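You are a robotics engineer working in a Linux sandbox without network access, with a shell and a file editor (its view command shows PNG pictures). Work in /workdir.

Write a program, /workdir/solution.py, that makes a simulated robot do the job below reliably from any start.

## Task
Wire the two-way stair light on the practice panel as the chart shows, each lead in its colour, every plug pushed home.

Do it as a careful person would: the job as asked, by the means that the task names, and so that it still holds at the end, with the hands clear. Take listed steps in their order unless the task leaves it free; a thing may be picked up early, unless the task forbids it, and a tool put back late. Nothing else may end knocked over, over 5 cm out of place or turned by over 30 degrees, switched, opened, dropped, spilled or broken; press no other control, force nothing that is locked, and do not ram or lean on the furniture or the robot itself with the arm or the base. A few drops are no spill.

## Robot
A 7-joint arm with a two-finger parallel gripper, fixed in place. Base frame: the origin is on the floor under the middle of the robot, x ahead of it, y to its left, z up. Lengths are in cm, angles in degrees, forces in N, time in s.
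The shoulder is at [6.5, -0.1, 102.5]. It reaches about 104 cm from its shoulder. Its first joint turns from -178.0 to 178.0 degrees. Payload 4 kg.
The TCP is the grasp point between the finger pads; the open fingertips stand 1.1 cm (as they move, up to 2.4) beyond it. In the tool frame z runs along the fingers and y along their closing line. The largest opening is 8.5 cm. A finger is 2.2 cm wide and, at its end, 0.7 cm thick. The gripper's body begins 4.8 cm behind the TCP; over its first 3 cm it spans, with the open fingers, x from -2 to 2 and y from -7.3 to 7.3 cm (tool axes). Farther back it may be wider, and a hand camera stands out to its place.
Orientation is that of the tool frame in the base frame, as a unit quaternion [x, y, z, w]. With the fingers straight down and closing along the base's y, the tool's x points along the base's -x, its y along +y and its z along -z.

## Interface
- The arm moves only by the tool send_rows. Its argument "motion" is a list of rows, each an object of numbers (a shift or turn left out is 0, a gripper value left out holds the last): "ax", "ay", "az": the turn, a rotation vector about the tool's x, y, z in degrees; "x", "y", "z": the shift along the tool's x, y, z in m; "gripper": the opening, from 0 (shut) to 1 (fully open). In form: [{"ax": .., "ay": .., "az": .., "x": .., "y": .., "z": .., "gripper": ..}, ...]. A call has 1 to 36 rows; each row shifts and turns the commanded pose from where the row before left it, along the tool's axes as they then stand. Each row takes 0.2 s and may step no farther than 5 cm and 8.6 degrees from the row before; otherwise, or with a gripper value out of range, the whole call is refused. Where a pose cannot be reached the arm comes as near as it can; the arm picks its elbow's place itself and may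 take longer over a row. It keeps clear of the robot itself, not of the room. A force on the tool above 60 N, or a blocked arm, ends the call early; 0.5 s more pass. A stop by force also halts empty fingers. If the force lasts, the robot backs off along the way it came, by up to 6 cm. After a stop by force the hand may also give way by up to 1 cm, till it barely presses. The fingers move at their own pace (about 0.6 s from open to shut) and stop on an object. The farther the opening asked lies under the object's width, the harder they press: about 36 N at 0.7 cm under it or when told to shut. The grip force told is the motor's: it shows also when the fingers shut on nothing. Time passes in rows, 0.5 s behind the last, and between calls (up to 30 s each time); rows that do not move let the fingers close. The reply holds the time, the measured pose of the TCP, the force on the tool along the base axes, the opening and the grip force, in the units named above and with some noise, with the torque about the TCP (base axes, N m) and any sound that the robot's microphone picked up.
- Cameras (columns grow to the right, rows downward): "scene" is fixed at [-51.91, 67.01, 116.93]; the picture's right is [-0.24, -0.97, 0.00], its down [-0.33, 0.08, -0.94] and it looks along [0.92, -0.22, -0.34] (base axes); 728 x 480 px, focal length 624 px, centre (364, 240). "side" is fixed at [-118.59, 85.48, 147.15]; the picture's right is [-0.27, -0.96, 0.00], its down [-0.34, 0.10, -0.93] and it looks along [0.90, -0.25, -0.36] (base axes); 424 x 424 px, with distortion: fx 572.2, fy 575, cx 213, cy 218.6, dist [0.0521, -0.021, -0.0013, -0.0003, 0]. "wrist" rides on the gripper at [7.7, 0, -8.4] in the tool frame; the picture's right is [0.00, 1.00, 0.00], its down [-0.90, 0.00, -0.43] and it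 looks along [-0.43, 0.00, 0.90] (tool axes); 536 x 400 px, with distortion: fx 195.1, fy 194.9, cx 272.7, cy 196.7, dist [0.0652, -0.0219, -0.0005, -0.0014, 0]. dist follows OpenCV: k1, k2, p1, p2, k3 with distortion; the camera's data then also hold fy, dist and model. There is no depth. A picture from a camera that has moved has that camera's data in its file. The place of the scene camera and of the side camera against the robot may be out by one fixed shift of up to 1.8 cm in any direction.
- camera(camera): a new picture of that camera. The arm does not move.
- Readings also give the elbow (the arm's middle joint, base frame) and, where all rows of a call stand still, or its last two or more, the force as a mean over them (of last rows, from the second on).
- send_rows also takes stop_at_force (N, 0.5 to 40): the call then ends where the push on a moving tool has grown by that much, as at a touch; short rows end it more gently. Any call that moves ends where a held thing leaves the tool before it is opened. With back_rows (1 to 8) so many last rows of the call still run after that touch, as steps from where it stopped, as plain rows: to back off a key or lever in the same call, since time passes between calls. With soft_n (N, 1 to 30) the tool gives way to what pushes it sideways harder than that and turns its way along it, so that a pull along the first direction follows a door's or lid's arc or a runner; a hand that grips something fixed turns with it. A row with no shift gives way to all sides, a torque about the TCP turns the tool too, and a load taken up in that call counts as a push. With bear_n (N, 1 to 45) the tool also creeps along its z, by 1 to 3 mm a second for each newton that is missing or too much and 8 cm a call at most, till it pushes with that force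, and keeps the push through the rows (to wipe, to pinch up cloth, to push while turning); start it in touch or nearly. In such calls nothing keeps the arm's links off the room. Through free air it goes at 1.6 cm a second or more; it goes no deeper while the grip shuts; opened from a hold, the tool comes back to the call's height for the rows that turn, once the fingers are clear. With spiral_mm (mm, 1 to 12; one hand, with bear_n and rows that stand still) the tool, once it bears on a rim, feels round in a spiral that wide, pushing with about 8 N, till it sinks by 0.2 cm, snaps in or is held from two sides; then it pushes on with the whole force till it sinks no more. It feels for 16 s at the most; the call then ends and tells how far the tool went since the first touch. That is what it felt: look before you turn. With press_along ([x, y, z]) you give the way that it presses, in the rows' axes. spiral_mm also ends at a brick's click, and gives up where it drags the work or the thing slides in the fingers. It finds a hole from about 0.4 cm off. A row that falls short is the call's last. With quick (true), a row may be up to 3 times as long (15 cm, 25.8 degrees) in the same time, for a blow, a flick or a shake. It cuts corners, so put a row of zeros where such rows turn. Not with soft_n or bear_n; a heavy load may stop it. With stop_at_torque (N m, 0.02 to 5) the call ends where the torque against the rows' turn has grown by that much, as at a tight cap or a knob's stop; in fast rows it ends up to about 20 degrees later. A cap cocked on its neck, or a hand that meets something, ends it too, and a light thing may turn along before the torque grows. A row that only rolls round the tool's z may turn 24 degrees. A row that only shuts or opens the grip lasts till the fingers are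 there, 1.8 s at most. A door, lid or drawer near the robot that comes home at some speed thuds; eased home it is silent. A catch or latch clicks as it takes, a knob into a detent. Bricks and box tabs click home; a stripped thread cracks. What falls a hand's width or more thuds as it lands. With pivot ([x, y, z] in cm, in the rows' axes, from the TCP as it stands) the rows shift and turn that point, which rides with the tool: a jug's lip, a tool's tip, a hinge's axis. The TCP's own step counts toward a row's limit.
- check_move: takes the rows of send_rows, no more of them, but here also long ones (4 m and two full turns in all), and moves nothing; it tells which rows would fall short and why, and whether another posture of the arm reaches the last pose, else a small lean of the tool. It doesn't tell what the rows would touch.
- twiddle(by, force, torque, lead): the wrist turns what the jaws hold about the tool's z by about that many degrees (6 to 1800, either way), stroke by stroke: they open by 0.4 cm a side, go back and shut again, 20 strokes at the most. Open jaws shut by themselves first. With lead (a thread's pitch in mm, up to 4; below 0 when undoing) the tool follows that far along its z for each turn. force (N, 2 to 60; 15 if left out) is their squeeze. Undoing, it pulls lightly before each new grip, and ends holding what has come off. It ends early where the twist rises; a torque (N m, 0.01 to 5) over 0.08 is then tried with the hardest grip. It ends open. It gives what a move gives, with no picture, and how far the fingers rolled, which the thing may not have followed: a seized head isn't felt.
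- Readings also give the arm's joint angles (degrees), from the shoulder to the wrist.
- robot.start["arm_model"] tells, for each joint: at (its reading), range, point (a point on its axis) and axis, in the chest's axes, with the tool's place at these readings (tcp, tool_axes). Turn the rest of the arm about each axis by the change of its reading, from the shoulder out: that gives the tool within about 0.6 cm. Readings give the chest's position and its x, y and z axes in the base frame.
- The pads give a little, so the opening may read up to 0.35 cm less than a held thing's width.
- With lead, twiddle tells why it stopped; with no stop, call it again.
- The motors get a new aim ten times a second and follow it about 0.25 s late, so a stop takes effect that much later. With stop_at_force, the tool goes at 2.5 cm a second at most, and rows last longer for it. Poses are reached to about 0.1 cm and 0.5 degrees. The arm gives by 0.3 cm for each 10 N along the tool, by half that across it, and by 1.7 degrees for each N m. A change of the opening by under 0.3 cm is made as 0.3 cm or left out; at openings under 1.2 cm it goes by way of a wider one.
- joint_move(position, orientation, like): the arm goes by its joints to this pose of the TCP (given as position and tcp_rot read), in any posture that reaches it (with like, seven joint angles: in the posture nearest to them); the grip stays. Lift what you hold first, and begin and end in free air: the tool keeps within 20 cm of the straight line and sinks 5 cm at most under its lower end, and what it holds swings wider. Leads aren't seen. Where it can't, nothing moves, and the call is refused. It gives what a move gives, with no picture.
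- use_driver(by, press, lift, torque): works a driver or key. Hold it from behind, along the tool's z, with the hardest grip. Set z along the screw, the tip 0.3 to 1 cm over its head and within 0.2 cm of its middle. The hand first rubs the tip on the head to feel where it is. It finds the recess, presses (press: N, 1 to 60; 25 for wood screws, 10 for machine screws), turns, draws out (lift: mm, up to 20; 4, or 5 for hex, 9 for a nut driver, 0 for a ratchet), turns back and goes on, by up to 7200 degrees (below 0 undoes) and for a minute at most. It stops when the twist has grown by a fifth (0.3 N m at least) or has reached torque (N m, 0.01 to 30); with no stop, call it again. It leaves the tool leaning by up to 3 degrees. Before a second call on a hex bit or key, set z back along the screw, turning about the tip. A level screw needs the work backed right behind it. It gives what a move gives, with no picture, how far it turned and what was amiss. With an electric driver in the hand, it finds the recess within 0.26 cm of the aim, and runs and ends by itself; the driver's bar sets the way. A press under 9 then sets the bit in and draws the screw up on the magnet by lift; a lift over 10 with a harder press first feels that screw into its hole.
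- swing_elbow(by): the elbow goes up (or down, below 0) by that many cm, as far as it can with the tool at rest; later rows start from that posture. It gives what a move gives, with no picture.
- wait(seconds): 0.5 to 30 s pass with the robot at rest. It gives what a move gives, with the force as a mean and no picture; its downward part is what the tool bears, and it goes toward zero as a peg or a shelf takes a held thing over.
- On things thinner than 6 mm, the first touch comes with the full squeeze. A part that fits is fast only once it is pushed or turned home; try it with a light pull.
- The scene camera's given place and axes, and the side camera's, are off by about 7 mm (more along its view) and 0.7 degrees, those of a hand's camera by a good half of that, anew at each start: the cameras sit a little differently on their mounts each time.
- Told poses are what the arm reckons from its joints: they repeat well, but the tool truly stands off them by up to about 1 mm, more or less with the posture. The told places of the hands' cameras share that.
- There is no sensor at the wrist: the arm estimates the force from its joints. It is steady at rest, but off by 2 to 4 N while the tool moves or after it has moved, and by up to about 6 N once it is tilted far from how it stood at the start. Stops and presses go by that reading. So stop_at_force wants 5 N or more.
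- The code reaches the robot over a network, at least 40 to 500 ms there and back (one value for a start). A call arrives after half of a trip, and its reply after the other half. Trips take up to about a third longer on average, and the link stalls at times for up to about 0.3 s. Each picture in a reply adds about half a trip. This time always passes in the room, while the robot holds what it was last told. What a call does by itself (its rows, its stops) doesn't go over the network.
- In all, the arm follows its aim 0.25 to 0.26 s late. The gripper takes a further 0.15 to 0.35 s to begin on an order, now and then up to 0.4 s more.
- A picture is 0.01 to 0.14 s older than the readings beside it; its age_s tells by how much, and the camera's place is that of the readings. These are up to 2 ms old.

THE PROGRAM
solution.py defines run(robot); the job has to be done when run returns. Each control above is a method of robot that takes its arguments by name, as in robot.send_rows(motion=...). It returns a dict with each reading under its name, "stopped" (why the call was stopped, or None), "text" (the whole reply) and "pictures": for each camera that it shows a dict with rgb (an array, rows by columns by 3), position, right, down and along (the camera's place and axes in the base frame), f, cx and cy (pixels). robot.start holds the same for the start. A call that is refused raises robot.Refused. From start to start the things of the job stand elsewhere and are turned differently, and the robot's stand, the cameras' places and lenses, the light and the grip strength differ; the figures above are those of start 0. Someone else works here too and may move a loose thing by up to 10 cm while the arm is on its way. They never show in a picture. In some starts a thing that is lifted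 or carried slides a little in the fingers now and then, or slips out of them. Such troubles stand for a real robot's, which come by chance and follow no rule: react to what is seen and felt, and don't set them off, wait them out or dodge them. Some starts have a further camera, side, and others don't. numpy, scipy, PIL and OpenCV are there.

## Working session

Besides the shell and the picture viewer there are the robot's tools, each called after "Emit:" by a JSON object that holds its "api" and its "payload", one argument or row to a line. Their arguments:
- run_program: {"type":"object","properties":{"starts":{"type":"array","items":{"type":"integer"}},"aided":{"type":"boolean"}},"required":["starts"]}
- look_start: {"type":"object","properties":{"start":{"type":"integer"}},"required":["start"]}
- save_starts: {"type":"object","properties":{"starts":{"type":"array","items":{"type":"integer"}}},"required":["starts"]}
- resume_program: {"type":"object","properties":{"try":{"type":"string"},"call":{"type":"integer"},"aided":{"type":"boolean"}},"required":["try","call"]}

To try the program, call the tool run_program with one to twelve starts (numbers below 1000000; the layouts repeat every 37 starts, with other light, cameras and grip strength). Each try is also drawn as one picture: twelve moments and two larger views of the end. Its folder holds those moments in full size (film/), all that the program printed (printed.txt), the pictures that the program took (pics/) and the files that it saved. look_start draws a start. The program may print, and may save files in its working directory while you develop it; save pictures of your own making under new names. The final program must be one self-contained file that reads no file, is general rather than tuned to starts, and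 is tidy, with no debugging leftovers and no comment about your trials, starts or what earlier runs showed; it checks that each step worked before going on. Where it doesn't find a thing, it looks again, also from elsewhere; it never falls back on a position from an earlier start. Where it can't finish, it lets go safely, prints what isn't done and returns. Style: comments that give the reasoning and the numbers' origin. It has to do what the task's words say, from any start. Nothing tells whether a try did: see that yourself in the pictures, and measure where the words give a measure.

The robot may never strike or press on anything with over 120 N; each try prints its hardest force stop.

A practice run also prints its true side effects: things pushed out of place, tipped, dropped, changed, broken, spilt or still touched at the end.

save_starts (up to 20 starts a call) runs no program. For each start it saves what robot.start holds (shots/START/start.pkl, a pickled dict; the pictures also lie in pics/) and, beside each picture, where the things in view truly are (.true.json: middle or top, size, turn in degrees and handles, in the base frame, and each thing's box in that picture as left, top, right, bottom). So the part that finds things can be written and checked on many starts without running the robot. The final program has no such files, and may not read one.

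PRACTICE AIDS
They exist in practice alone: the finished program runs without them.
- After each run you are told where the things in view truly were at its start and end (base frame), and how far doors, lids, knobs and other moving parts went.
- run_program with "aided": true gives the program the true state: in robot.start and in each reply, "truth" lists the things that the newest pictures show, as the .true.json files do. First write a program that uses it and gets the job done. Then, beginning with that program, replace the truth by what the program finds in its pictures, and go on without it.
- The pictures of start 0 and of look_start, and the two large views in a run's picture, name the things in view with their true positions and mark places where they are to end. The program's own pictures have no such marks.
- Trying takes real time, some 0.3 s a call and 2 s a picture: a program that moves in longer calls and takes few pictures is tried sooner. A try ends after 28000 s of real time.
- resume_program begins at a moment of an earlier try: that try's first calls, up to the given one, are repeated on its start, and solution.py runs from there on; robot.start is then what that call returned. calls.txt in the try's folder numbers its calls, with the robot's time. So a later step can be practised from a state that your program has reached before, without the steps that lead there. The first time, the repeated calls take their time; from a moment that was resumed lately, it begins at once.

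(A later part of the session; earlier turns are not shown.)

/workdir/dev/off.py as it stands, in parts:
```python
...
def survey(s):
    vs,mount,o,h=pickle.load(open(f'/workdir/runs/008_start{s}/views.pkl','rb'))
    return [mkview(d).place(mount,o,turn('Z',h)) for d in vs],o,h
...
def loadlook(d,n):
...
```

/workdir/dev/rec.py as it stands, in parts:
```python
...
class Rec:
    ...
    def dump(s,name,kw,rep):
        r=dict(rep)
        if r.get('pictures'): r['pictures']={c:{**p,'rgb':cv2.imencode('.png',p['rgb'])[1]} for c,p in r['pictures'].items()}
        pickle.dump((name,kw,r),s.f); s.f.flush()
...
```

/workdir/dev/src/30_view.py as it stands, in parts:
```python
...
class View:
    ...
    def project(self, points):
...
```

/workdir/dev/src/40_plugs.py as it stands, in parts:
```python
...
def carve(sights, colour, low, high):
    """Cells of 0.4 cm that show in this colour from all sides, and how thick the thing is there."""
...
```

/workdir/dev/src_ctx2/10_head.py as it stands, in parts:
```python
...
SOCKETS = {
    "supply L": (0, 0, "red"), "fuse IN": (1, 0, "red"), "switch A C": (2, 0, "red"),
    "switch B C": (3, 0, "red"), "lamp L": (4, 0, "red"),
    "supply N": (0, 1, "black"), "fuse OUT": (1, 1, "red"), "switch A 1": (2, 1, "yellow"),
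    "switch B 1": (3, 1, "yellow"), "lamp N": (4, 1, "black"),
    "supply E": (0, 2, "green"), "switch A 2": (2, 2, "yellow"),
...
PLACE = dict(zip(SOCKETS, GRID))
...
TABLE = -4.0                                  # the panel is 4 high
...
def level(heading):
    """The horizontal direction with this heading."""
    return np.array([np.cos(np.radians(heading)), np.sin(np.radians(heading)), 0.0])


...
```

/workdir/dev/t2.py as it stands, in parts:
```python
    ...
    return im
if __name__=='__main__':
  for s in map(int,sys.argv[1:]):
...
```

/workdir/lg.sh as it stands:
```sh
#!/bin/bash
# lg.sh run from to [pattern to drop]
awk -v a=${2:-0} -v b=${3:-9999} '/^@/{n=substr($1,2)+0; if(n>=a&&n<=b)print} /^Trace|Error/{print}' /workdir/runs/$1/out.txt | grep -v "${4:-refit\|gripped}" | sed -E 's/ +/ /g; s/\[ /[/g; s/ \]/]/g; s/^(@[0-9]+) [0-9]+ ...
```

```bash
cd /workdir; W=260 ./lg.sh 013_start4 0 520 "refit\|gripped\|pushed\|lowered\|spiral" | head -50
```

```text
@35 all [r[32.4 -1.2 -3.3][0.45 -0.89 -0] q0.92 | r[36 0.5 -3.3][0.44 -0.9 0] q0.98 | r[-40.8 -1.2 -3.3][0.53 -0.85 0] q0.93 | r[-39.3 -13.8 -3.3][-0.11 -0.99 0] q0.92 | r[-35.3 -14.3 -3.3][-0.12 -0.99 0] q0.97 | r[-44.2 -3.3 -3.3][0.54 -0.84 0] q0.97 | y[9.5 
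@62 found [fuse IN | supply L] [-35.3 -14.28 -3.33] [r[-40.9 -1.3 -3.3][0.55 -0.84 0] q0.92 | r[-44.3 -3.4 -3.3][0.55 -0.83 0] q0.92 | r[-39.3 -13.8 -3.3][-0.11 -0.99 0] q0.90 | r[-35.3 -14.2 -3.3][-0.11 -0.99 0] q0.88]
@62 plan c6.2 r[-39.3 -13.8 -3.3][-0.11 -0.99 0] q0.90 a64 d0.5 m0 pick[84 0 -26] -> fuse IN [-8.5 2.3 4.8] [60 0 64] n7
@91 found [supply L] [-5.92 -7 -1] [r[-4.3 -9.4 -2.1][-0.33 -0.67 -0.66] q0.97]
@91 gaps [7.81]
@91 plan c2.4 r[-4.3 -9.4 -2.1][-0.33 -0.67 -0.66] q0.97 a64 d1.1 m0 pick[80 18 18] -> supply L [-15.1 2.7 4.8] [80 0 64] n5
@119 found [switch B C | lamp L] [32.42 -1.24 -3.32] [r[36.1 0.5 -3.3][0.44 -0.9 0] q0.91 | r[32.5 -1.2 -3.3][0.44 -0.9 0] q0.88]
@119 plan c13.1 r[32.5 -1.2 -3.3][0.44 -0.9 0] q0.88 a72 d0.5 m0 pick[116 0 -18] -> lamp L [15.9 2.4 4.5] [120 0 72] n7
@143 trouble something is caught under the plug
@157 found [switch B C | lamp L] [32.06 -0.27 -0] [r[32 -0.9 -3.3][0.46 -0.89 0] q0.79 | r[25.5 -5.5 -3.3][-0.92 -0.39 0] q0.95]
@157 plan c16.6 r[25.5 -5.5 -3.3][-0.92 -0.39 0] q0.95 a72 d0.5 m0 pick[23 0 -18] -> lamp L [16.6 3.1 4.5] [150 0 72] n7
@188 found [switch B C] [11.84 -7 -1] [r[8.5 -7.7 -1.9][0.89 -0.04 -0.45] q0.79]
@188 gaps [7.94]
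@188 plan c3.1 r[14.8 4.2 1.2][0 0 -1] q1.00 a64 d1.1 m0 pick[102 0 64] -> switch B C [7.7 2.7 4.8] [100 0 64] n7
@218 found [lamp L] [5.92 -7 -1] [r[5.7 -7.7 -2.3][0.86 0.15 -0.48] q0.79]
@218 gaps [5.22]
@218 plan c1.2 r[7.4 4.2 1.2][0 0 -1] q1.00 a64 d1.1 m0 pick[114 0 64] -> switch B C [7.9 2.8 4.8] [110 0 64] n7
@248 found [lamp L] [5.92 -7 -1] [r[6.1 -7.7 -2.2][0.87 0.15 -0.48] q0.82]
@248 gaps [5]
@248 plan c1.3 r[7.4 4.2 1.2][0 0 -1] q1.00 a64 d1.1 m0 pick[114 0 64] -> switch B C [7.9 2.8 4.8] [110 0 64] n7
@282 found [lamp L] [5.92 -7 -1] [r[5.8 -7.6 -2.3][0.86 0.14 -0.49] q0.85]
@282 gaps [5.22]
@282 plan c1.1 r[7.4 4.2 1.2][0 0 -1] q1.00 a64 d1.1 m0 pick[114 0 64] -> switch B C [7.9 2.8 4.8] [110 0 64] n7
@315 found [lamp L] [5.92 -7 -1] [r[6.3 -7.7 -2.3][0.85 0.18 -0.49] q0.80]
@315 gaps [6.13]
@315 plan c1.2 r[7.4 4.2 1.2][0 0 -1] q1.00 a64 d1.1 m0 pick[114 0 64] -> switch B C [7.9 2.8 4.8] [110 0 64] n7
@350 found [lamp L] [5.92 -7 -1] [r[6.1 -7.7 -2.1][0.88 0.14 -0.44] q0.80]
@350 gaps [1.68]
@350 plan c1.3 r[7.4 4.2 1.2][0 0 -1] q1.00 a64 d1.1 m0 pick[114 0 64] -> switch B C [7.9 2.8 4.8] [110 0 64] n7
@382 found [lamp L] [5.92 -7 -1] [r[6 -7.8 -2.3][0.85 0.24 -0.47] q0.82]
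@382 gaps [5.69]
@382 plan c1.1 r[7.4 4.2 1.2][0 0 -1] q1.00 a64 d1.1 m0 pick[114 0 64] -> switch B C [7.9 2.8 4.8] [110 0 64] n7
@416 found [lamp L] [5.92 -7 -1] [r[6.7 -7.8 -2.4][0.84 0.27 -0.47] q0.89]
@416 gaps [6.11]
@416 plan c1.2 r[7.4 4.2 1.2][0 0 -1] q1.00 a64 d1.1 m0 pick[114 0 64] -> switch B C [7.9 2.8 4.8] [110 0 64] n7
@450 found [lamp L] [5.92 -7 -1] [r[6.3 -7.8 -2.3][0.84 0.26 -0.48] q0.87]
@450 gaps [3.89]
@450 plan c1.3 r[7.4 4.2 1.2][0 0 -1] q1.00 a64 d1.1 m0 pick[114 0 64] -> switch B C [7.9 2.8 4.8] [110 0 64] n7
@484 found [lamp L] [5.92 -7 -1] [r[6.2 -7.8 -2.4][0.84 0.27 -0.48] q0.87]
@484 gaps [7.17]
@484 plan c1.2 r[7.4 4.2 1.2][0 0 -1] q1.00 a64 d1.1 m0 pick[114 0 64] -> switch B C [7.9 2.8 4.8] [110 0 64] n7
@518 found [lamp L] [5.92 -7 -1] [r[6.6 -7.8 -2.4][0.84 0.26 -0.47] q0.87]
@518 gaps [4.18]
@518 plan c1.3 r[7.4 4.2 1.2][0 0 -1] q1.00 a64 d1.1 m0 pick[114 0 64] -> switch B C [7.9 2.8 4.8] [110 0 64] n7
```

```bash
cd /workdir; awk '/^@205|^@21[0-9] .*plan/{f=1} f' runs/013_start13/out.txt | awk '/#35[5-9]/{exit} !/check|camer|swing/' | sed -E 's/ +/ /g; s/ q \[.*[0-9]\]//; s/t [0-9.]+ //' | awk '/#(21[6-9]|22[0-9]|23[0-2]|31[5-9]|32[0-9]|34[3-9]|35.) /||/^@.*(plan|found|trouble|pushed|spiral|refit|gripped)/' | cut -c1-200 | head -90
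```

```text
@211 355s plan c8.9 r[-31.7 0.2 -3.3][-0.46 -0.89 0. ] q0.82 a72 d0.5 m0 pick[ 62. 0. -18.] -> fuse OUT [-8.5 -1.8 4.5] [60. 0. 72.] n7
@214 359s refit [-0.01 -0.01 0. ] 0.13
 #216 send_ 4 {'stop_at_force': 10} p [19.65, 63.16, 76.81] F [2.7, -0.1, 1.0] w 2.79 
 #217 send_ 1 p [19.68, 63.18, 76.78] F [2.4, -0.2, 0.9] w 1.33 
@217 363s gripped 1.33 [ 0.05 0.01 -0.01]
 #218 send_ 36 p [32.35, 43.91, 84.74] F [-3.0, -0.7, 0.9] w 1.33 
 #219 send_ 2 p [33.62, 45.04, 82.44] F [-3.4, -0.7, 1.5] w 1.33 
 #220 send_ 11 {'stop_at_force': 8} p [33.73, 44.97, 81.24] F [-4.3, -1.6, 9.2] w 1.33 
 #221 send_ 10 {'bear_n': 10} p [33.76, 44.93, 80.77] F [-3.3, -0.7, 2.3] w 1.33 stopped in row 10: it sank and bears again, or is held from two sides; the commanded pose 
@221 396s spiral [ 0.03 0.08 -1.03] stopped in row 10: it sank and bears again, or is held from two sides; the commanded pose is now the measured one
 #222 send_ 4 p [33.72, 44.92, 80.74] F [-5.5, -3.7, 16.0] w 1.33 
@222 398s pushed [ 0.64 -3.61 14.5 ] 1.03 
 #223 send_ 3 p [33.71, 44.91, 80.7] F [-3.7, -3.4, 21.7] w 1.27 
@223 399s pushed [ 1.7 -2.12 20.2 ] 1.05 
 #224 send_ 3 p [33.72, 44.89, 80.67] F [-2.2, 0.1, 26.5] w 1.27 
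@224 400s pushed [ 0.28 1.41 25. ] 1.06 
 #225 send_ 3 p [33.72, 44.9, 80.4] F [-2.6, -1.9, 31.1] w 1.27 
@225 402s pushed [ 1.41 -0.28 29.6 ] 1.31 
 #226 send_ 3 p [33.74, 44.88, 80.2] F [-3.8, -1.5, 35.8] w 1.27 
@226 404s pushed [ 0.28 -0.85 34.3 ] 1.48 
 #227 send_ 4 p [33.75, 44.86, 79.83] F [-2.4, -3.1, 41.3] w 1.27 
@227 406s pushed [ 2.4 -0.99 39.8 ] 1.85 
 #228 send_ 12 p [33.77, 44.91, 79.96] F [-3.3, -4.9, 7.5] w 1.27 
 #229 send_ 1 p [33.76, 44.9, 79.94] F [-2.0, -1.7, 2.1] w 2.79 
 #230 send_ 4 p [27.94, 43.1, 81.69] F [-2.7, -0.6, 1.1] w 2.79 
@230 417s trouble the plug did not snap home
 #232 send_ 14 p [26.34, 36.76, 90.37] F [-1.6, -0.7, 0.5] w 2.79 
@243 431s found [switch A C | fuse OUT] [-8.35 -1.84 0. ] [r[ -9.3 -12.6 -2.4][-0.08 -0.88 -0.46] q0.88 | r[-7.4 0.1 1.2][ 0.03 0.04 -1. ] q0.58]
@243 432s plan c1.3 r[-7.4 0. 1.6][-0. -0. -1.] q1.00 a64 d1.1 m0 pick[138. 0. 64.] -> fuse OUT [-6.4 -1.2 4.8] [130. 0. 64.] n3
@249 438s gripped 1.40 [ 0.06 0.03 -0.02]
@252 457s spiral [-0.04 0.03 -0.89] stopped in row 10: it sank and bears again, or is held from two sides; the commanded pose is now the measured one
@253 459s pushed [ 0.99 -2.4 13.6 ] 0.91 
@254 461s pushed [ 0.49 -0.07 18.2 ] 1.02 
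@255 463s pushed [-0.85 -0.42 24.5 ] 1.21 
@256 464s pushed [ 0.07 -1.06 29.7 ] 1.28 
@257 466s pushed [-2.05 1.2 33.5 ] 1.56 
@258 469s pushed [-0.49 -1.2 40.7 ] 1.74 
@259 472s pushed [-0.71 -1.98 46.7 ] 1.76 
@260 474s pushed [-0.57 -1.13 46.3 ] 1.75 
@265 490s trouble something is caught under the plug
@279 505s found [switch A C | fuse OUT] [-6.23 -1.02 0. ] [r[ -9.3 -12.5 -2.5][-0.08 -0.85 -0.51] q0.89 | r[-7.5 0.1 1.2][-0.04 0.05 -1. ] q0.72]
@279 505s plan c1.8 r[-7.4 0. 1.6][-0. -0. -1.] q1.00 a56 d1.1 m0 pick[30. 0. 56.] -> fuse OUT [-8.7 -0.8 5.1] [30. -0. 56.] n3
@285 511s gripped 1.40 [-0.06 0.01 0.03]
@288 519s pushed [1.56 0.14 7.7 ] 1.26 
@289 522s pushed [ 0.14 -0.28 12.8 ] 1.71 
@290 525s pushed [ 0.92 -1.06 25.5 ] 1.77 
@291 527s pushed [ 1.56 -1.27 31.1 ] 1.81 
@292 530s pushed [ 1.34 -0.21 37.4 ] 1.83 
@293 533s pushed [ 0.71 -0.57 43.6 ] 1.87 
@298 547s trouble something is caught under the plug
@311 564s found [switch A C | fuse OUT] [-8.78 -0.76 0. ] [r[ -9.2 -12.5 -2.4][-0.07 -0.87 -0.48] q0.84 | r[-7.4 0.1 1.6][ 0.07 0.05 -1. ] q0.71]
@311 565s plan c2.0 r[-7.4 0. 1.6][-0. -0. -1.] q1.00 a64 d1.1 m0 pick[174. 0. 64.] -> fuse OUT [-5.9 -0.3 4.8] [170. 0. 64.] n3
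 #315 send_ 3 p [37.5, 43.33, 81.56] F [0.8, 0.8, 0.9] w 2.85 
 #316 send_ 3 {'stop_at_force': 10} p [36.74, 44.33, 81.01] F [0.9, 1.6, 1.2] w 2.85 
 #317 send_ 1 p [36.76, 44.33, 81.02] F [1.4, 2.2, 1.5] w 1.4 
@317 573s gripped 1.40 [0.04 0.03 0.07]
 #318 send_ 4 p [36.63, 44.24, 82.86] F [1.2, 2.6, 0.6] w 1.4 
 #319 send_ 11 {'stop_at_force': 8} p [36.58, 44.25, 81.56] F [0.3, 2.3, 5.6] w 1.4 
 #320 send_ 10 {'bear_n': 10} p [36.65, 44.25, 80.7] F [0.5, 2.6, 2.1] w 1.4 stopped in row 10: it sank and bears again, or is held from two sides; the commanded pose 
@320 593s spiral [-0.03 0.08 -1.45] stopped in row 10: it sank and bears again, or is held from two sides; the commanded pose is now the measured one
 #321 send_ 4 p [36.66, 44.22, 80.57] F [-0.3, 1.3, 12.5] w 1.4 
@321 595s pushed [-0.14 -1.98 11.9 ] 1.57 
 #322 send_ 3 p [36.65, 44.17, 80.52] F [-0.5, 5.4, 19.5] w 1.4 
@322 596s pushed [-3.18 0.78 18.9 ] 1.60 
 #323 send_ 3 p [36.64, 44.16, 80.42] F [-0.4, 2.9, 26.2] w 1.4 
@323 598s pushed [-1.34 -0.92 25.6 ] 1.69 
 #324 send_ 3 p [36.69, 44.13, 80.15] F [-0.6, 3.3, 28.3] w 1.4 
@324 600s pushed [-1.77 -0.78 27.7 ] 1.96 
 #325 send_ 8 p [36.69, 44.16, 80.18] F [0.6, 3.3, 4.1] w 1.36 
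 #326 send_ 1 p [36.72, 44.2, 80.22] F [1.6, 3.3, 4.3] w 2.79 
 #327 send_ 4 p [40.03, 39.34, 82.93] F [1.2, 2.3, 1.2] w 2.85 
@327 610s trouble the plug did not snap home
 #329 send_ 24 p [21.94, 40.18, 84.51] F [-2.0, -1.4, 1.4] w 2.85 
@339 623s found [switch A C | fuse OUT] [-5.76 -0.3 0. ] [r[ -9.6 -13.2 -2.6][-0.21 -0.85 -0.48] q0.88 | r[-7.3 -0. 1.2][ 0.02 0.07 -1. ] q0.58]
@339 624s plan c2.5 r[-7.4 0. 1.6][-0. -0. -1.] q1.00 a48 d1.1 m0 pick[78. 0. 48.] -> fuse OUT [-7.6 -1.4 5.4] [80. 0. 48.] n3
 #343 send_ 2 p [33.71, 44.19, 82.54] F [-1.9, -0.9, 1.2] w 2.85 
 #344 send_ 3 {'stop_at_force': 10} p [34.54, 44.71, 81.52] F [-2.5, -1.1, 1.3] w 2.85 
 #345 send_ 1 p [34.58, 44.78, 81.52] F [-1.7, -2.9, 1.8] w 1.4 
@345 631s gripped 1.40 [0.01 0.03 0.02]
 #346 send_ 4 p [34.51, 44.79, 83.34] F [-2.5, -1.8, 1.1] w 1.4 
 #347 send_ 11 {'stop_at_force': 8} p [34.58, 44.72, 82.09] F [-3.5, -2.1, 6.8] w 1.4 
 #348 send_ 10 {'bear_n': 10} p [34.6, 44.76, 81.48] F [-2.7, -2.3, 2.9] w 1.4 stopped in row 10: it sank and bears again, or is held from two sides; the commanded pose 
@348 650s spiral [ 0.04 0.05 -1.17] stopped in row 10: it sank and bears again, or is held from two sides; the commanded pose is now the measured one
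 #349 send_ 4 p [34.56, 44.74, 81.46] F [-1.9, -4.6, 12.8] w 1.4 
@349 651s pushed [ 2.4 -1.56 11.7 ] 1.18 
 #350 send_ 3 p [34.53, 44.71, 81.37] F [-2.3, -3.0, 19.4] w 1.4 
@350 653s pushed [ 0.99 -0.71 18.3 ] 1.26 
 #351 send_ 3 p [34.53, 44.71, 81.05] F [-1.3, -0.7, 19.5] w 1.4 heard: snap 
@351 654s pushed [ 0.07 1.63 18.4 ] 1.57 heard: snap
 #352 send_ 7 p [34.59, 44.74, 80.99] F [-0.8, -0.2, 2.6] w 1.36 
```

```bash
cd /workdir/dev; cat crop.py; python crop.py 013_start13 243,279,311,339 -7.4,0,1.2 4
```

```text
# crop.py run look x,y,z half out : crops of all views of a look round a panel-frame point
from off import *
run,ns,pt,half=sys.argv[1],sys.argv[2],np.array([float(v) for v in sys.argv[3].split(',')]),float(sys.argv[4])
rows=[]
for n in ns.split(','):
    job,vs,L=loadlook(run,int(n)); t=[]
    for v in vs[:5]:
        c=v.project(pt); r=half*v.focal[0]/np.linalg.norm(pt-v.p); k=170/r
        t.append(cv2.warpAffine(v.rgb[...,::-1],np.array([[k,0,170-k*c[0]],[0,k,170-k*c[1]]]),(340,340),flags=cv2.INTER_CUBIC))
    while len(t)<5: t.append(np.zeros((340,340,3),np.uint8))
    rows.append(np.hstack(t))
im=np.vstack(rows); 
while not im[:,-340:].any(): im=im[:,:-340]
cv2.imwrite('/workdir/v/a.png',im)
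```

View /workdir/v/a.png

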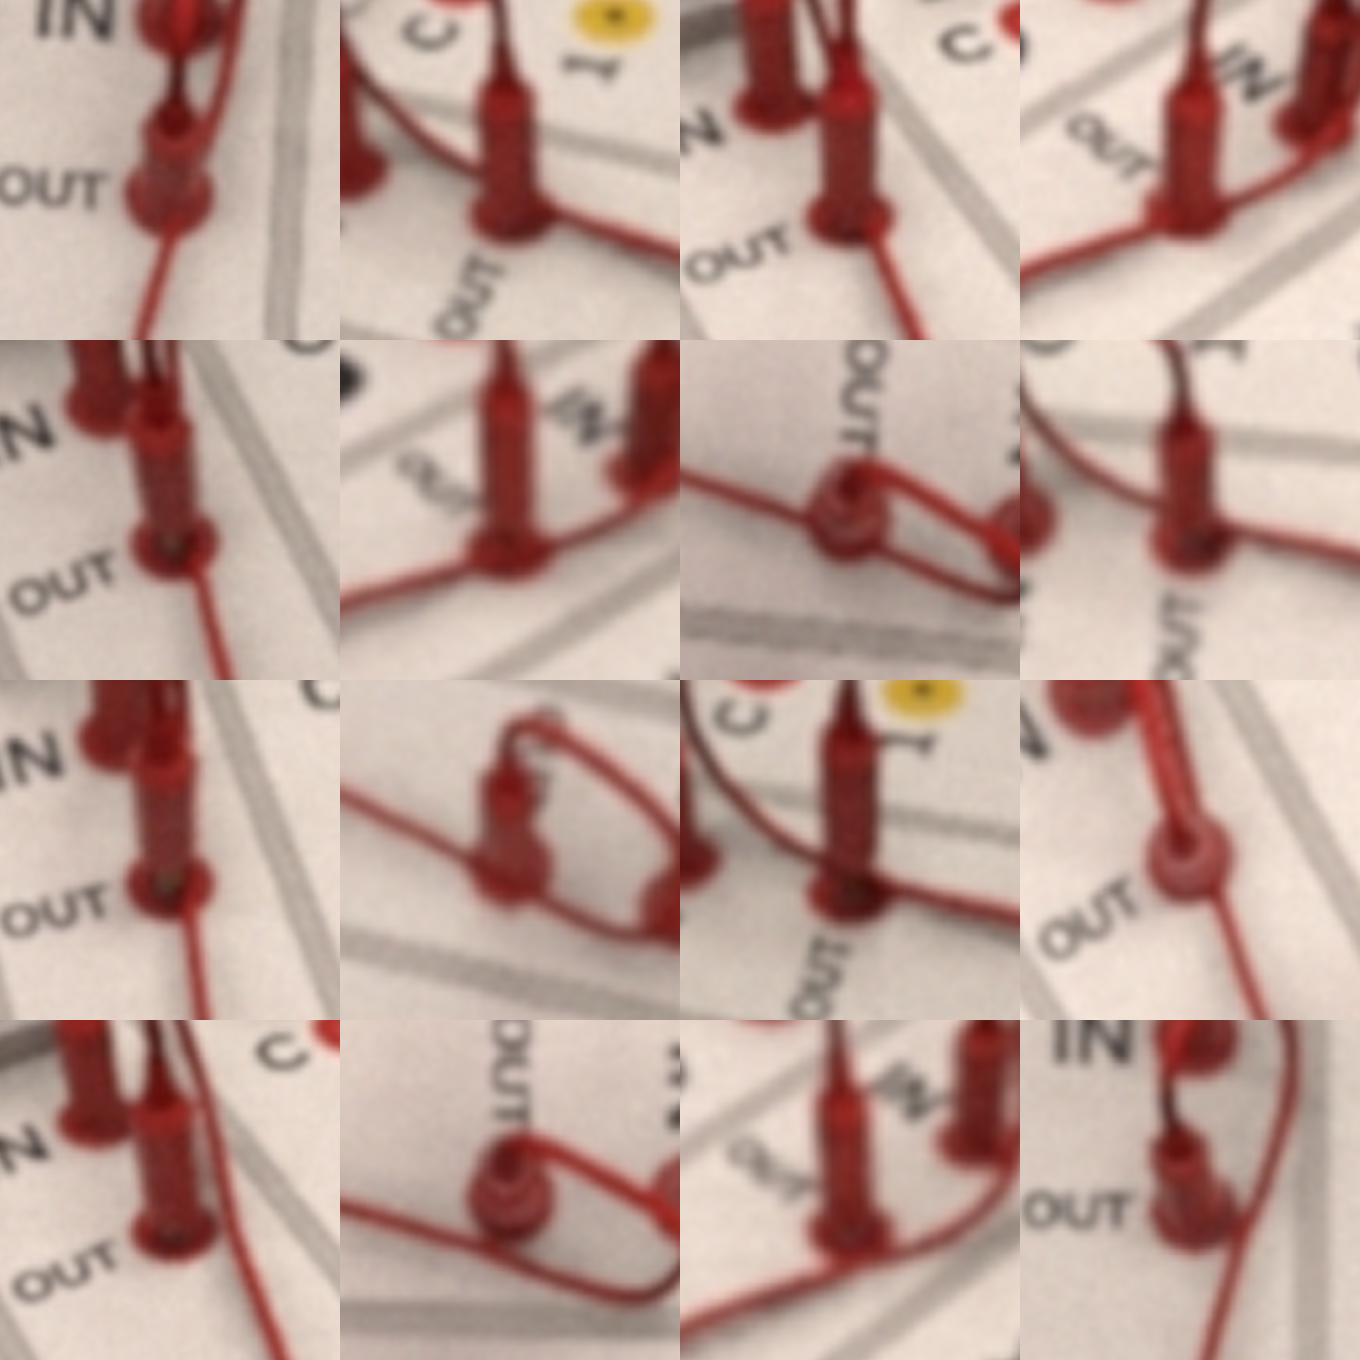

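```bash
cd /workdir; for s in 10 5 7 16 4; do echo == $s; W=200 ./lg.sh 013_start$s 0 9999 "refit\|pushed\|lowered\|gaps\| all " | grep -B8 -A2 "trouble.*\(snap\|caught\)" | sed -E 's/stopped in row.*//' | grep -v "^--" | grep "plan\|trouble\|found\|gripped" | awk '{a[NR]=$0} END{for(i=1;i<=NR;i++) if(a[i]~/trouble.*(snap|caught)/){print a[i-2]; print substr(a[i-1],1,20), a[i]; print substr(a[i+1],1,170)}}'; done
```

```text
== 10
@329 plan c6.7 y[-10.5 -14.6 -3.3][0.91 -0.42 0] q0.84 a64 d0.5 m0 pick[155 0 -26] -> switch A 1 [1.1 -1.9 4.8] [120 0 64] n7
@335 gripped 1.28 [- @349 trouble something is caught under the plug
@361 found [switch A 1 | switch B 1] [-11.74 -14.12 -0] [y[0.1 -12.5 -3.3][-0.96 0.28 0] q0.88 | y[-9.2 -11 -3.3][0.93 -0.37 0] q0.87 | y[-11.3 -14.9 -3][0.94 -0.06 -0.33
== 5
@367 plan c8.4 y[-10.8 -16.7 -3.3][1 -0.07 0] q0.84 a64 d0.5 m0 pick[176 0 -26] -> switch A 2 [1.4 -5.8 4.8] [130 0 64] n7
@373 gripped 1.28 [- @389 trouble something is caught under the plug
@412 found [switch A 2 | switch B 2] [-12.18 -16.52 -0] [y[-10.5 -9.6 -3.3][1 -0.05 -0] q0.90 | y[-11.5 -16.9 -3.3][0.99 0.1 -0] q0.89]
@412 plan c14.7 y[-11.5 -16.9 -3.3][0.99 0.1 -0] q0.89 a80 d0.5 m0 pick[-174 0 -10] -> switch B 2 [8.1 -6.1 4.2] [110 0 80] n7
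@420 gripped 1.40 [- @435 trouble the plug did not snap home
@448 found [switch A 2 | switch B 2] [8.22 -6.46 0] [y[10.2 -9.1 -2][-0.52 -0.58 -0.62] q0.94 | y[7.5 -4.1 1.4][0 0.01 -1] q0.81]
@448 plan c1.0 y[7.4 -4.2 1.6][0 0 -1] q1.00 a64 d1.1 m0 pick[42 0 64] -> switch B 2 [6.4 -5.4 4.8] [50 0 64] n3
@455 gripped 1.40 [- @462 trouble the plug did not snap home
@476 found [switch A 2 | switch B 2] [6.33 -5.47 0] [y[10.1 -9.2 -2][-0.53 -0.59 -0.6] q0.94 | y[7.4 -4.2 1.2][-0.03 0 -1] q0.73]
== 7
@455 plan c7.9 y[-4.7 -16.7 -3.3][0.99 -0.17 0] q0.84 a64 d0.5 m0 pick[170 0 -26] -> switch A 1 [1.9 -1.1 4.8] [150 0 64] n7
@465 gripped 1.32 [0 @484 trouble something is caught under the plug
@505 found [switch A 1 | switch B 1] [-5.99 -16.55 -0] [y[3.7 -13.1 -3.3][-1 -0.01 0] q0.89 | y[-2.8 -12.5 -3.3][0.9 -0.44 0] q0.87 | y[-6.3 -16.4 -3.3][1 0.08 -0] q0.90 
== 16
@111 plan c14.9 r[33.6 -9.2 -3.3][0.33 -0.94 0] q0.89 a64 d0.5 m0 pick[109 0 -26] -> switch B C [8.1 2.2 4.8] [110 0 64] n7
@120 gripped 1.28 [0 @139 trouble the plug did not snap home
@152 found [switch B C | lamp L] [8 2.75 0] [r[7.4 4.1 2.7][-0.07 0.27 -0.96] q0.72]
@152 plan c1.2 r[7.4 4.2 1.6][0 0 -1] q1.00 a64 d1.1 m0 pick[42 0 64] -> switch B C [6.6 2.9 4.8] [60 0 64] n5
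@158 gripped 1.41 [0 @165 trouble the plug did not snap home
@181 found [switch B C | lamp L] [6.66 2.87 0] [r[9.7 -10.1 -2.1][-0.28 -0.75 -0.61] q0.98 | r[7.4 4.2 1.2][0.01 0.03 -1] q0.74]
@318 plan c8.2 y[14.1 -14.4 -3.3][-0.92 -0.39 0] q0.86 a56 d0.5 m0 pick[23 0 -34] -> switch B 1 [5.8 -1.4 5.1] [40 0 56] n7
@324 gripped 1.28 [0 @342 trouble the plug did not snap home
@361 found [switch A 1 | switch B 1] [6.83 -0.5 0] [y[-4.4 -17 -3.3][1 0 0] q0.89 | y[-4.4 -13 -3.3][1 0 0] q0.88 | y[9.1 -9.2 -2.3][-0.6 -0.54 -0.59] q0.91 | y[7.5 -0.1 
@361 plan c2.3 y[7.4 0 1.6][0 0 -1] q1.00 a56 d1.1 m0 pick[102 0 56] -> switch B 1 [7.4 -1.5 5.1] [90 0 56] n5
@367 gripped 1.34 [- @376 trouble the plug did not snap home
@389 found [switch A 1 | switch B 1] [7.37 -1.44 0] [y[-4.4 -13 -3.3][1 -0.01 0] q0.87 | y[12.2 -10.4 -2.4][-0.31 -0.79 -0.53] q0.91 | y[-4.2 -17 -3.3][1 0 -0] q0.88 | y[
@554 plan c5.5 b[-23.5 -9.8 -3.3][-0.28 -0.96 0] q0.89 a64 d0.5 m0 pick[74 0 -26] -> lamp N [14.8 -2.1 4.8] [90 0 64] n5
@560 gripped 1.41 [0 @570 trouble the plug did not snap home
@583 found [lamp N] [14.82 -2.18 0] [b[14.8 0 1.2][0.02 -0.02 -1] q0.68]
@644 plan c7.5 g[23.3 -13.3 -3.3][0.38 -0.93 0] q0.91 a64 d0.5 m0 pick[112 0 -26] -> supply E [-16.2 -5.8 4.8] [50 0 64] n5
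@651 gripped 1.41 [0 @659 trouble the plug did not snap home
@673 found [supply E] [-16.15 -5.81 0] []
== 4
@119 plan c13.1 r[32.5 -1.2 -3.3][0.44 -0.9 0] q0.88 a72 d0.5 m0 pick[116 0 -18] -> lamp L [15.9 2.4 4.5] [120 0 72] n7
@125 gripped 1.28 [- @143 trouble something is caught under the plug
@157 found [switch B C | lamp L] [32.06 -0.27 -0] [r[32 -0.9 -3.3][0.46 -0.89 0] q0.79 | r[25.5 -5.5 -3.3][-0.92 -0.39 0] q0.95]
@900 plan c25.9 y[12.1 -11.6 -3.3][-0.84 0.55 0] q0.83 a64 d0.5 m0 pick[-33 0 -26] -> switch B 2 [5.5 -5.3 4.8] [30 0 64] n7
@906 gripped 1.28 [0 @924 trouble the plug did not snap home
@938 found [switch A 2 | switch B 2] [6.06 -5.03 0] [y[9.9 -10.9 -2.5][-0.54 -0.68 -0.49] q0.91 | y[7.5 -4.4 2][-0.06 0.05 -1] q0.75]
@938 plan c0.7 y[7.4 -4.2 1.6][0 0 -1] q1.00 a64 d1.1 m0 pick[114 0 64] -> switch B 2 [7.9 -5.6 4.8] [110 0 64] n3
@944 gripped 1.41 [0 @955 trouble the plug did not snap home
@970 found [switch A 2 | switch B 2] [7.88 -5.58 0] [y[10.3 -9.6 -2.2][-0.58 -0.6 -0.55] q0.96 | y[7.5 -4.1 1.5][-0.03 0.01 -1] q0.77]
```

```bash
cd /workdir/dev; cat > crops.py <<'E'
# crops.py run:look:x,y,z ...  (one row each)
from off import *
rows=[]; half=float(sys.argv[1]); S=130
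for a in sys.argv[2:]:
    run,n,pt=a.split(':'); pt=np.array([float(v) for v in pt.split(',')])
    job,vs,L=loadlook(run,int(n)); t=[]
    for v in vs[:4]:
        c=v.project(pt); r=half*v.focal[0]/np.linalg.norm(pt-v.p); k=S/r
        t.append(cv2.warpAffine(v.rgb[...,::-1],np.array([[k,0,S-k*c[0]],[0,k,S-k*c[1]]]),(2*S,2*S),flags=cv2.INTER_CUBIC))
    while len(t)<4: t.append(np.zeros((2*S,2*S,3),np.uint8))
    im=np.hstack(t); cv2.putText(im,run[9:]+':'+n,(2,14),0,0.5,(255,0,0),1); rows.append(im)
cv2.imwrite('/workdir/v/a.png',np.vstack(rows))
E
python crops.py 5 013_start5:448:7.4,-4.2,1.5 013_start16:152:7.4,4.2,1.5 013_start16:361:7.4,0,1.5 013_start16:583:14.8,0,1.5 013_start4:938:7.4,-4.2,1.5 013_start4:970:7.4,-4.2,1.5
```

```text
(no output)
```

View /workdir/v/a.png

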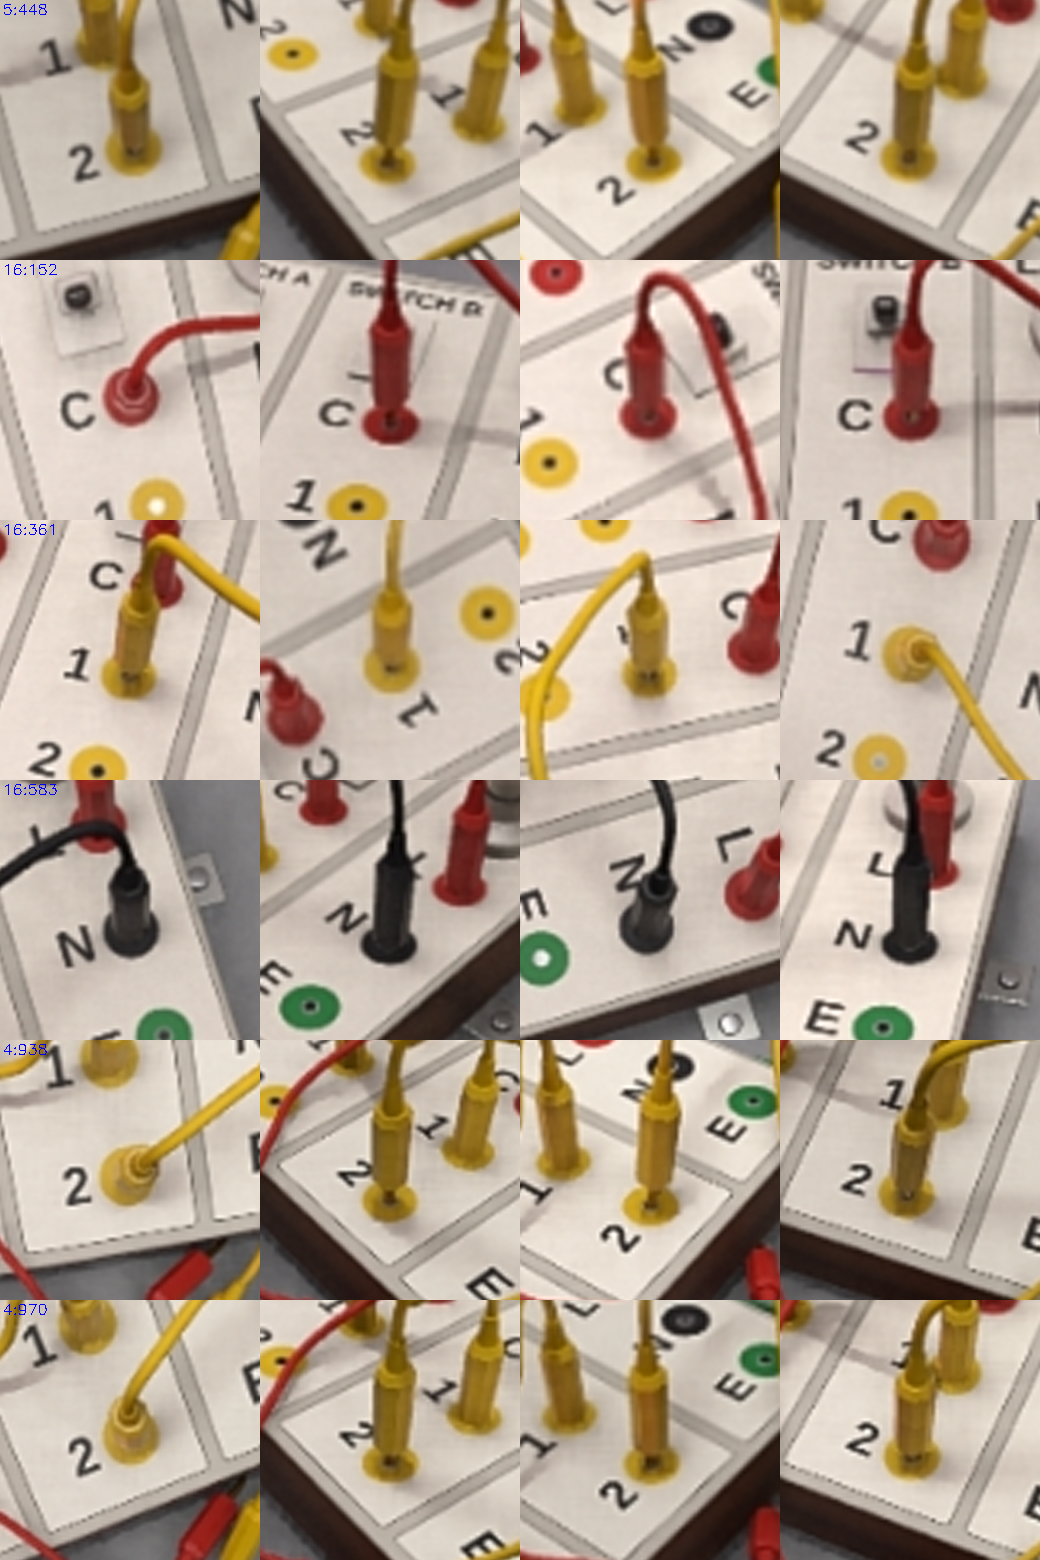

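```bash
cd /workdir/dev; cat > shapes.py <<'E'
from off import *
import re, os
from multiprocessing import Pool
def cases(run):
    out=[]; last=None
    for l in open(f'/workdir/runs/{run}/out.txt'):
        if not l.startswith('@'): continue
        n=int(l.split()[0][1:])
        if ' plan ' in l: last=l
        elif ' trouble ' in l and 'snap' not in l: last=None
        elif ' found ' in l and last:
            m=re.search(r'pick\[(.*?)\] -> (.*?) \[(.*?)\] \[(.*?)\] n(\d)',last)
            if m and m[5]=='7' and m[2] in SOCKETS: out.append((run,n,m[2],float(m[4].split()[0]),float(m[1].split()[0])))
            last=None
    return out
def work(c):
    run,n,s,h,ph=c
    job,vs,L=loadlook(run,n); col=SOCKETS[s][2]; P=PLACE[s]
    cells,th,views=carve(vs,col,np.array([P[0]-14,-20,TABLE+.4]),np.array([P[0]+14,14,19]))
    return c,cells[views>=3]
if __name__=='__main__':
    cs=[c for r in sorted(os.listdir('/workdir/runs')) if r[:3] in sys.argv[1].split(',') for c in cases(r)]
    with Pool(os.cpu_count()) as p: res=p.map(work,cs)
    pickle.dump(res,open('shapes.pkl','wb'))
    tiles=[]
    for (run,n,s,h,ph),cells in res:
        P=PLACE[s]; t=np.full((170,150,3),255,np.uint8); px=lambda q:(int(75+5*(q[0]-P[0])),int(70-5*q[1]))
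        cv2.line(t,px([-50,-6.95]),px([50,-6.95]),(200,200,200),1)
        for q in cells[np.argsort(cells[:,2])]:
            z=q[2]; cv2.circle(t,px(q),1,(0,0,0) if z<-1 else (0,0,255) if z<1.2 else (0,170,0) if z<6 else (255,160,80),-1)
        cv2.circle(t,px(P),5,(255,0,255),1); cv2.line(t,px(P),px(P-5*level(h)),(255,0,255),1)
        cv2.putText(t,f'{run[9:]}:{n} {ph:.0f}>{h:.0f}',(2,10),0,0.38,(0,0,0),1); t[:,-1]=0; t[-1]=0; tiles.append(t)
    while len(tiles)%10: tiles.append(tiles[0]*0)
    cv2.imwrite('/workdir/v/a.png',np.vstack([np.hstack(tiles[i:i+10]) for i in range(0,len(tiles),10)]))
E
nproc; time python shapes.py 012,013
```

```text
2
real	0m50.060s
user	1m36.847s
sys	0m1.024s
```

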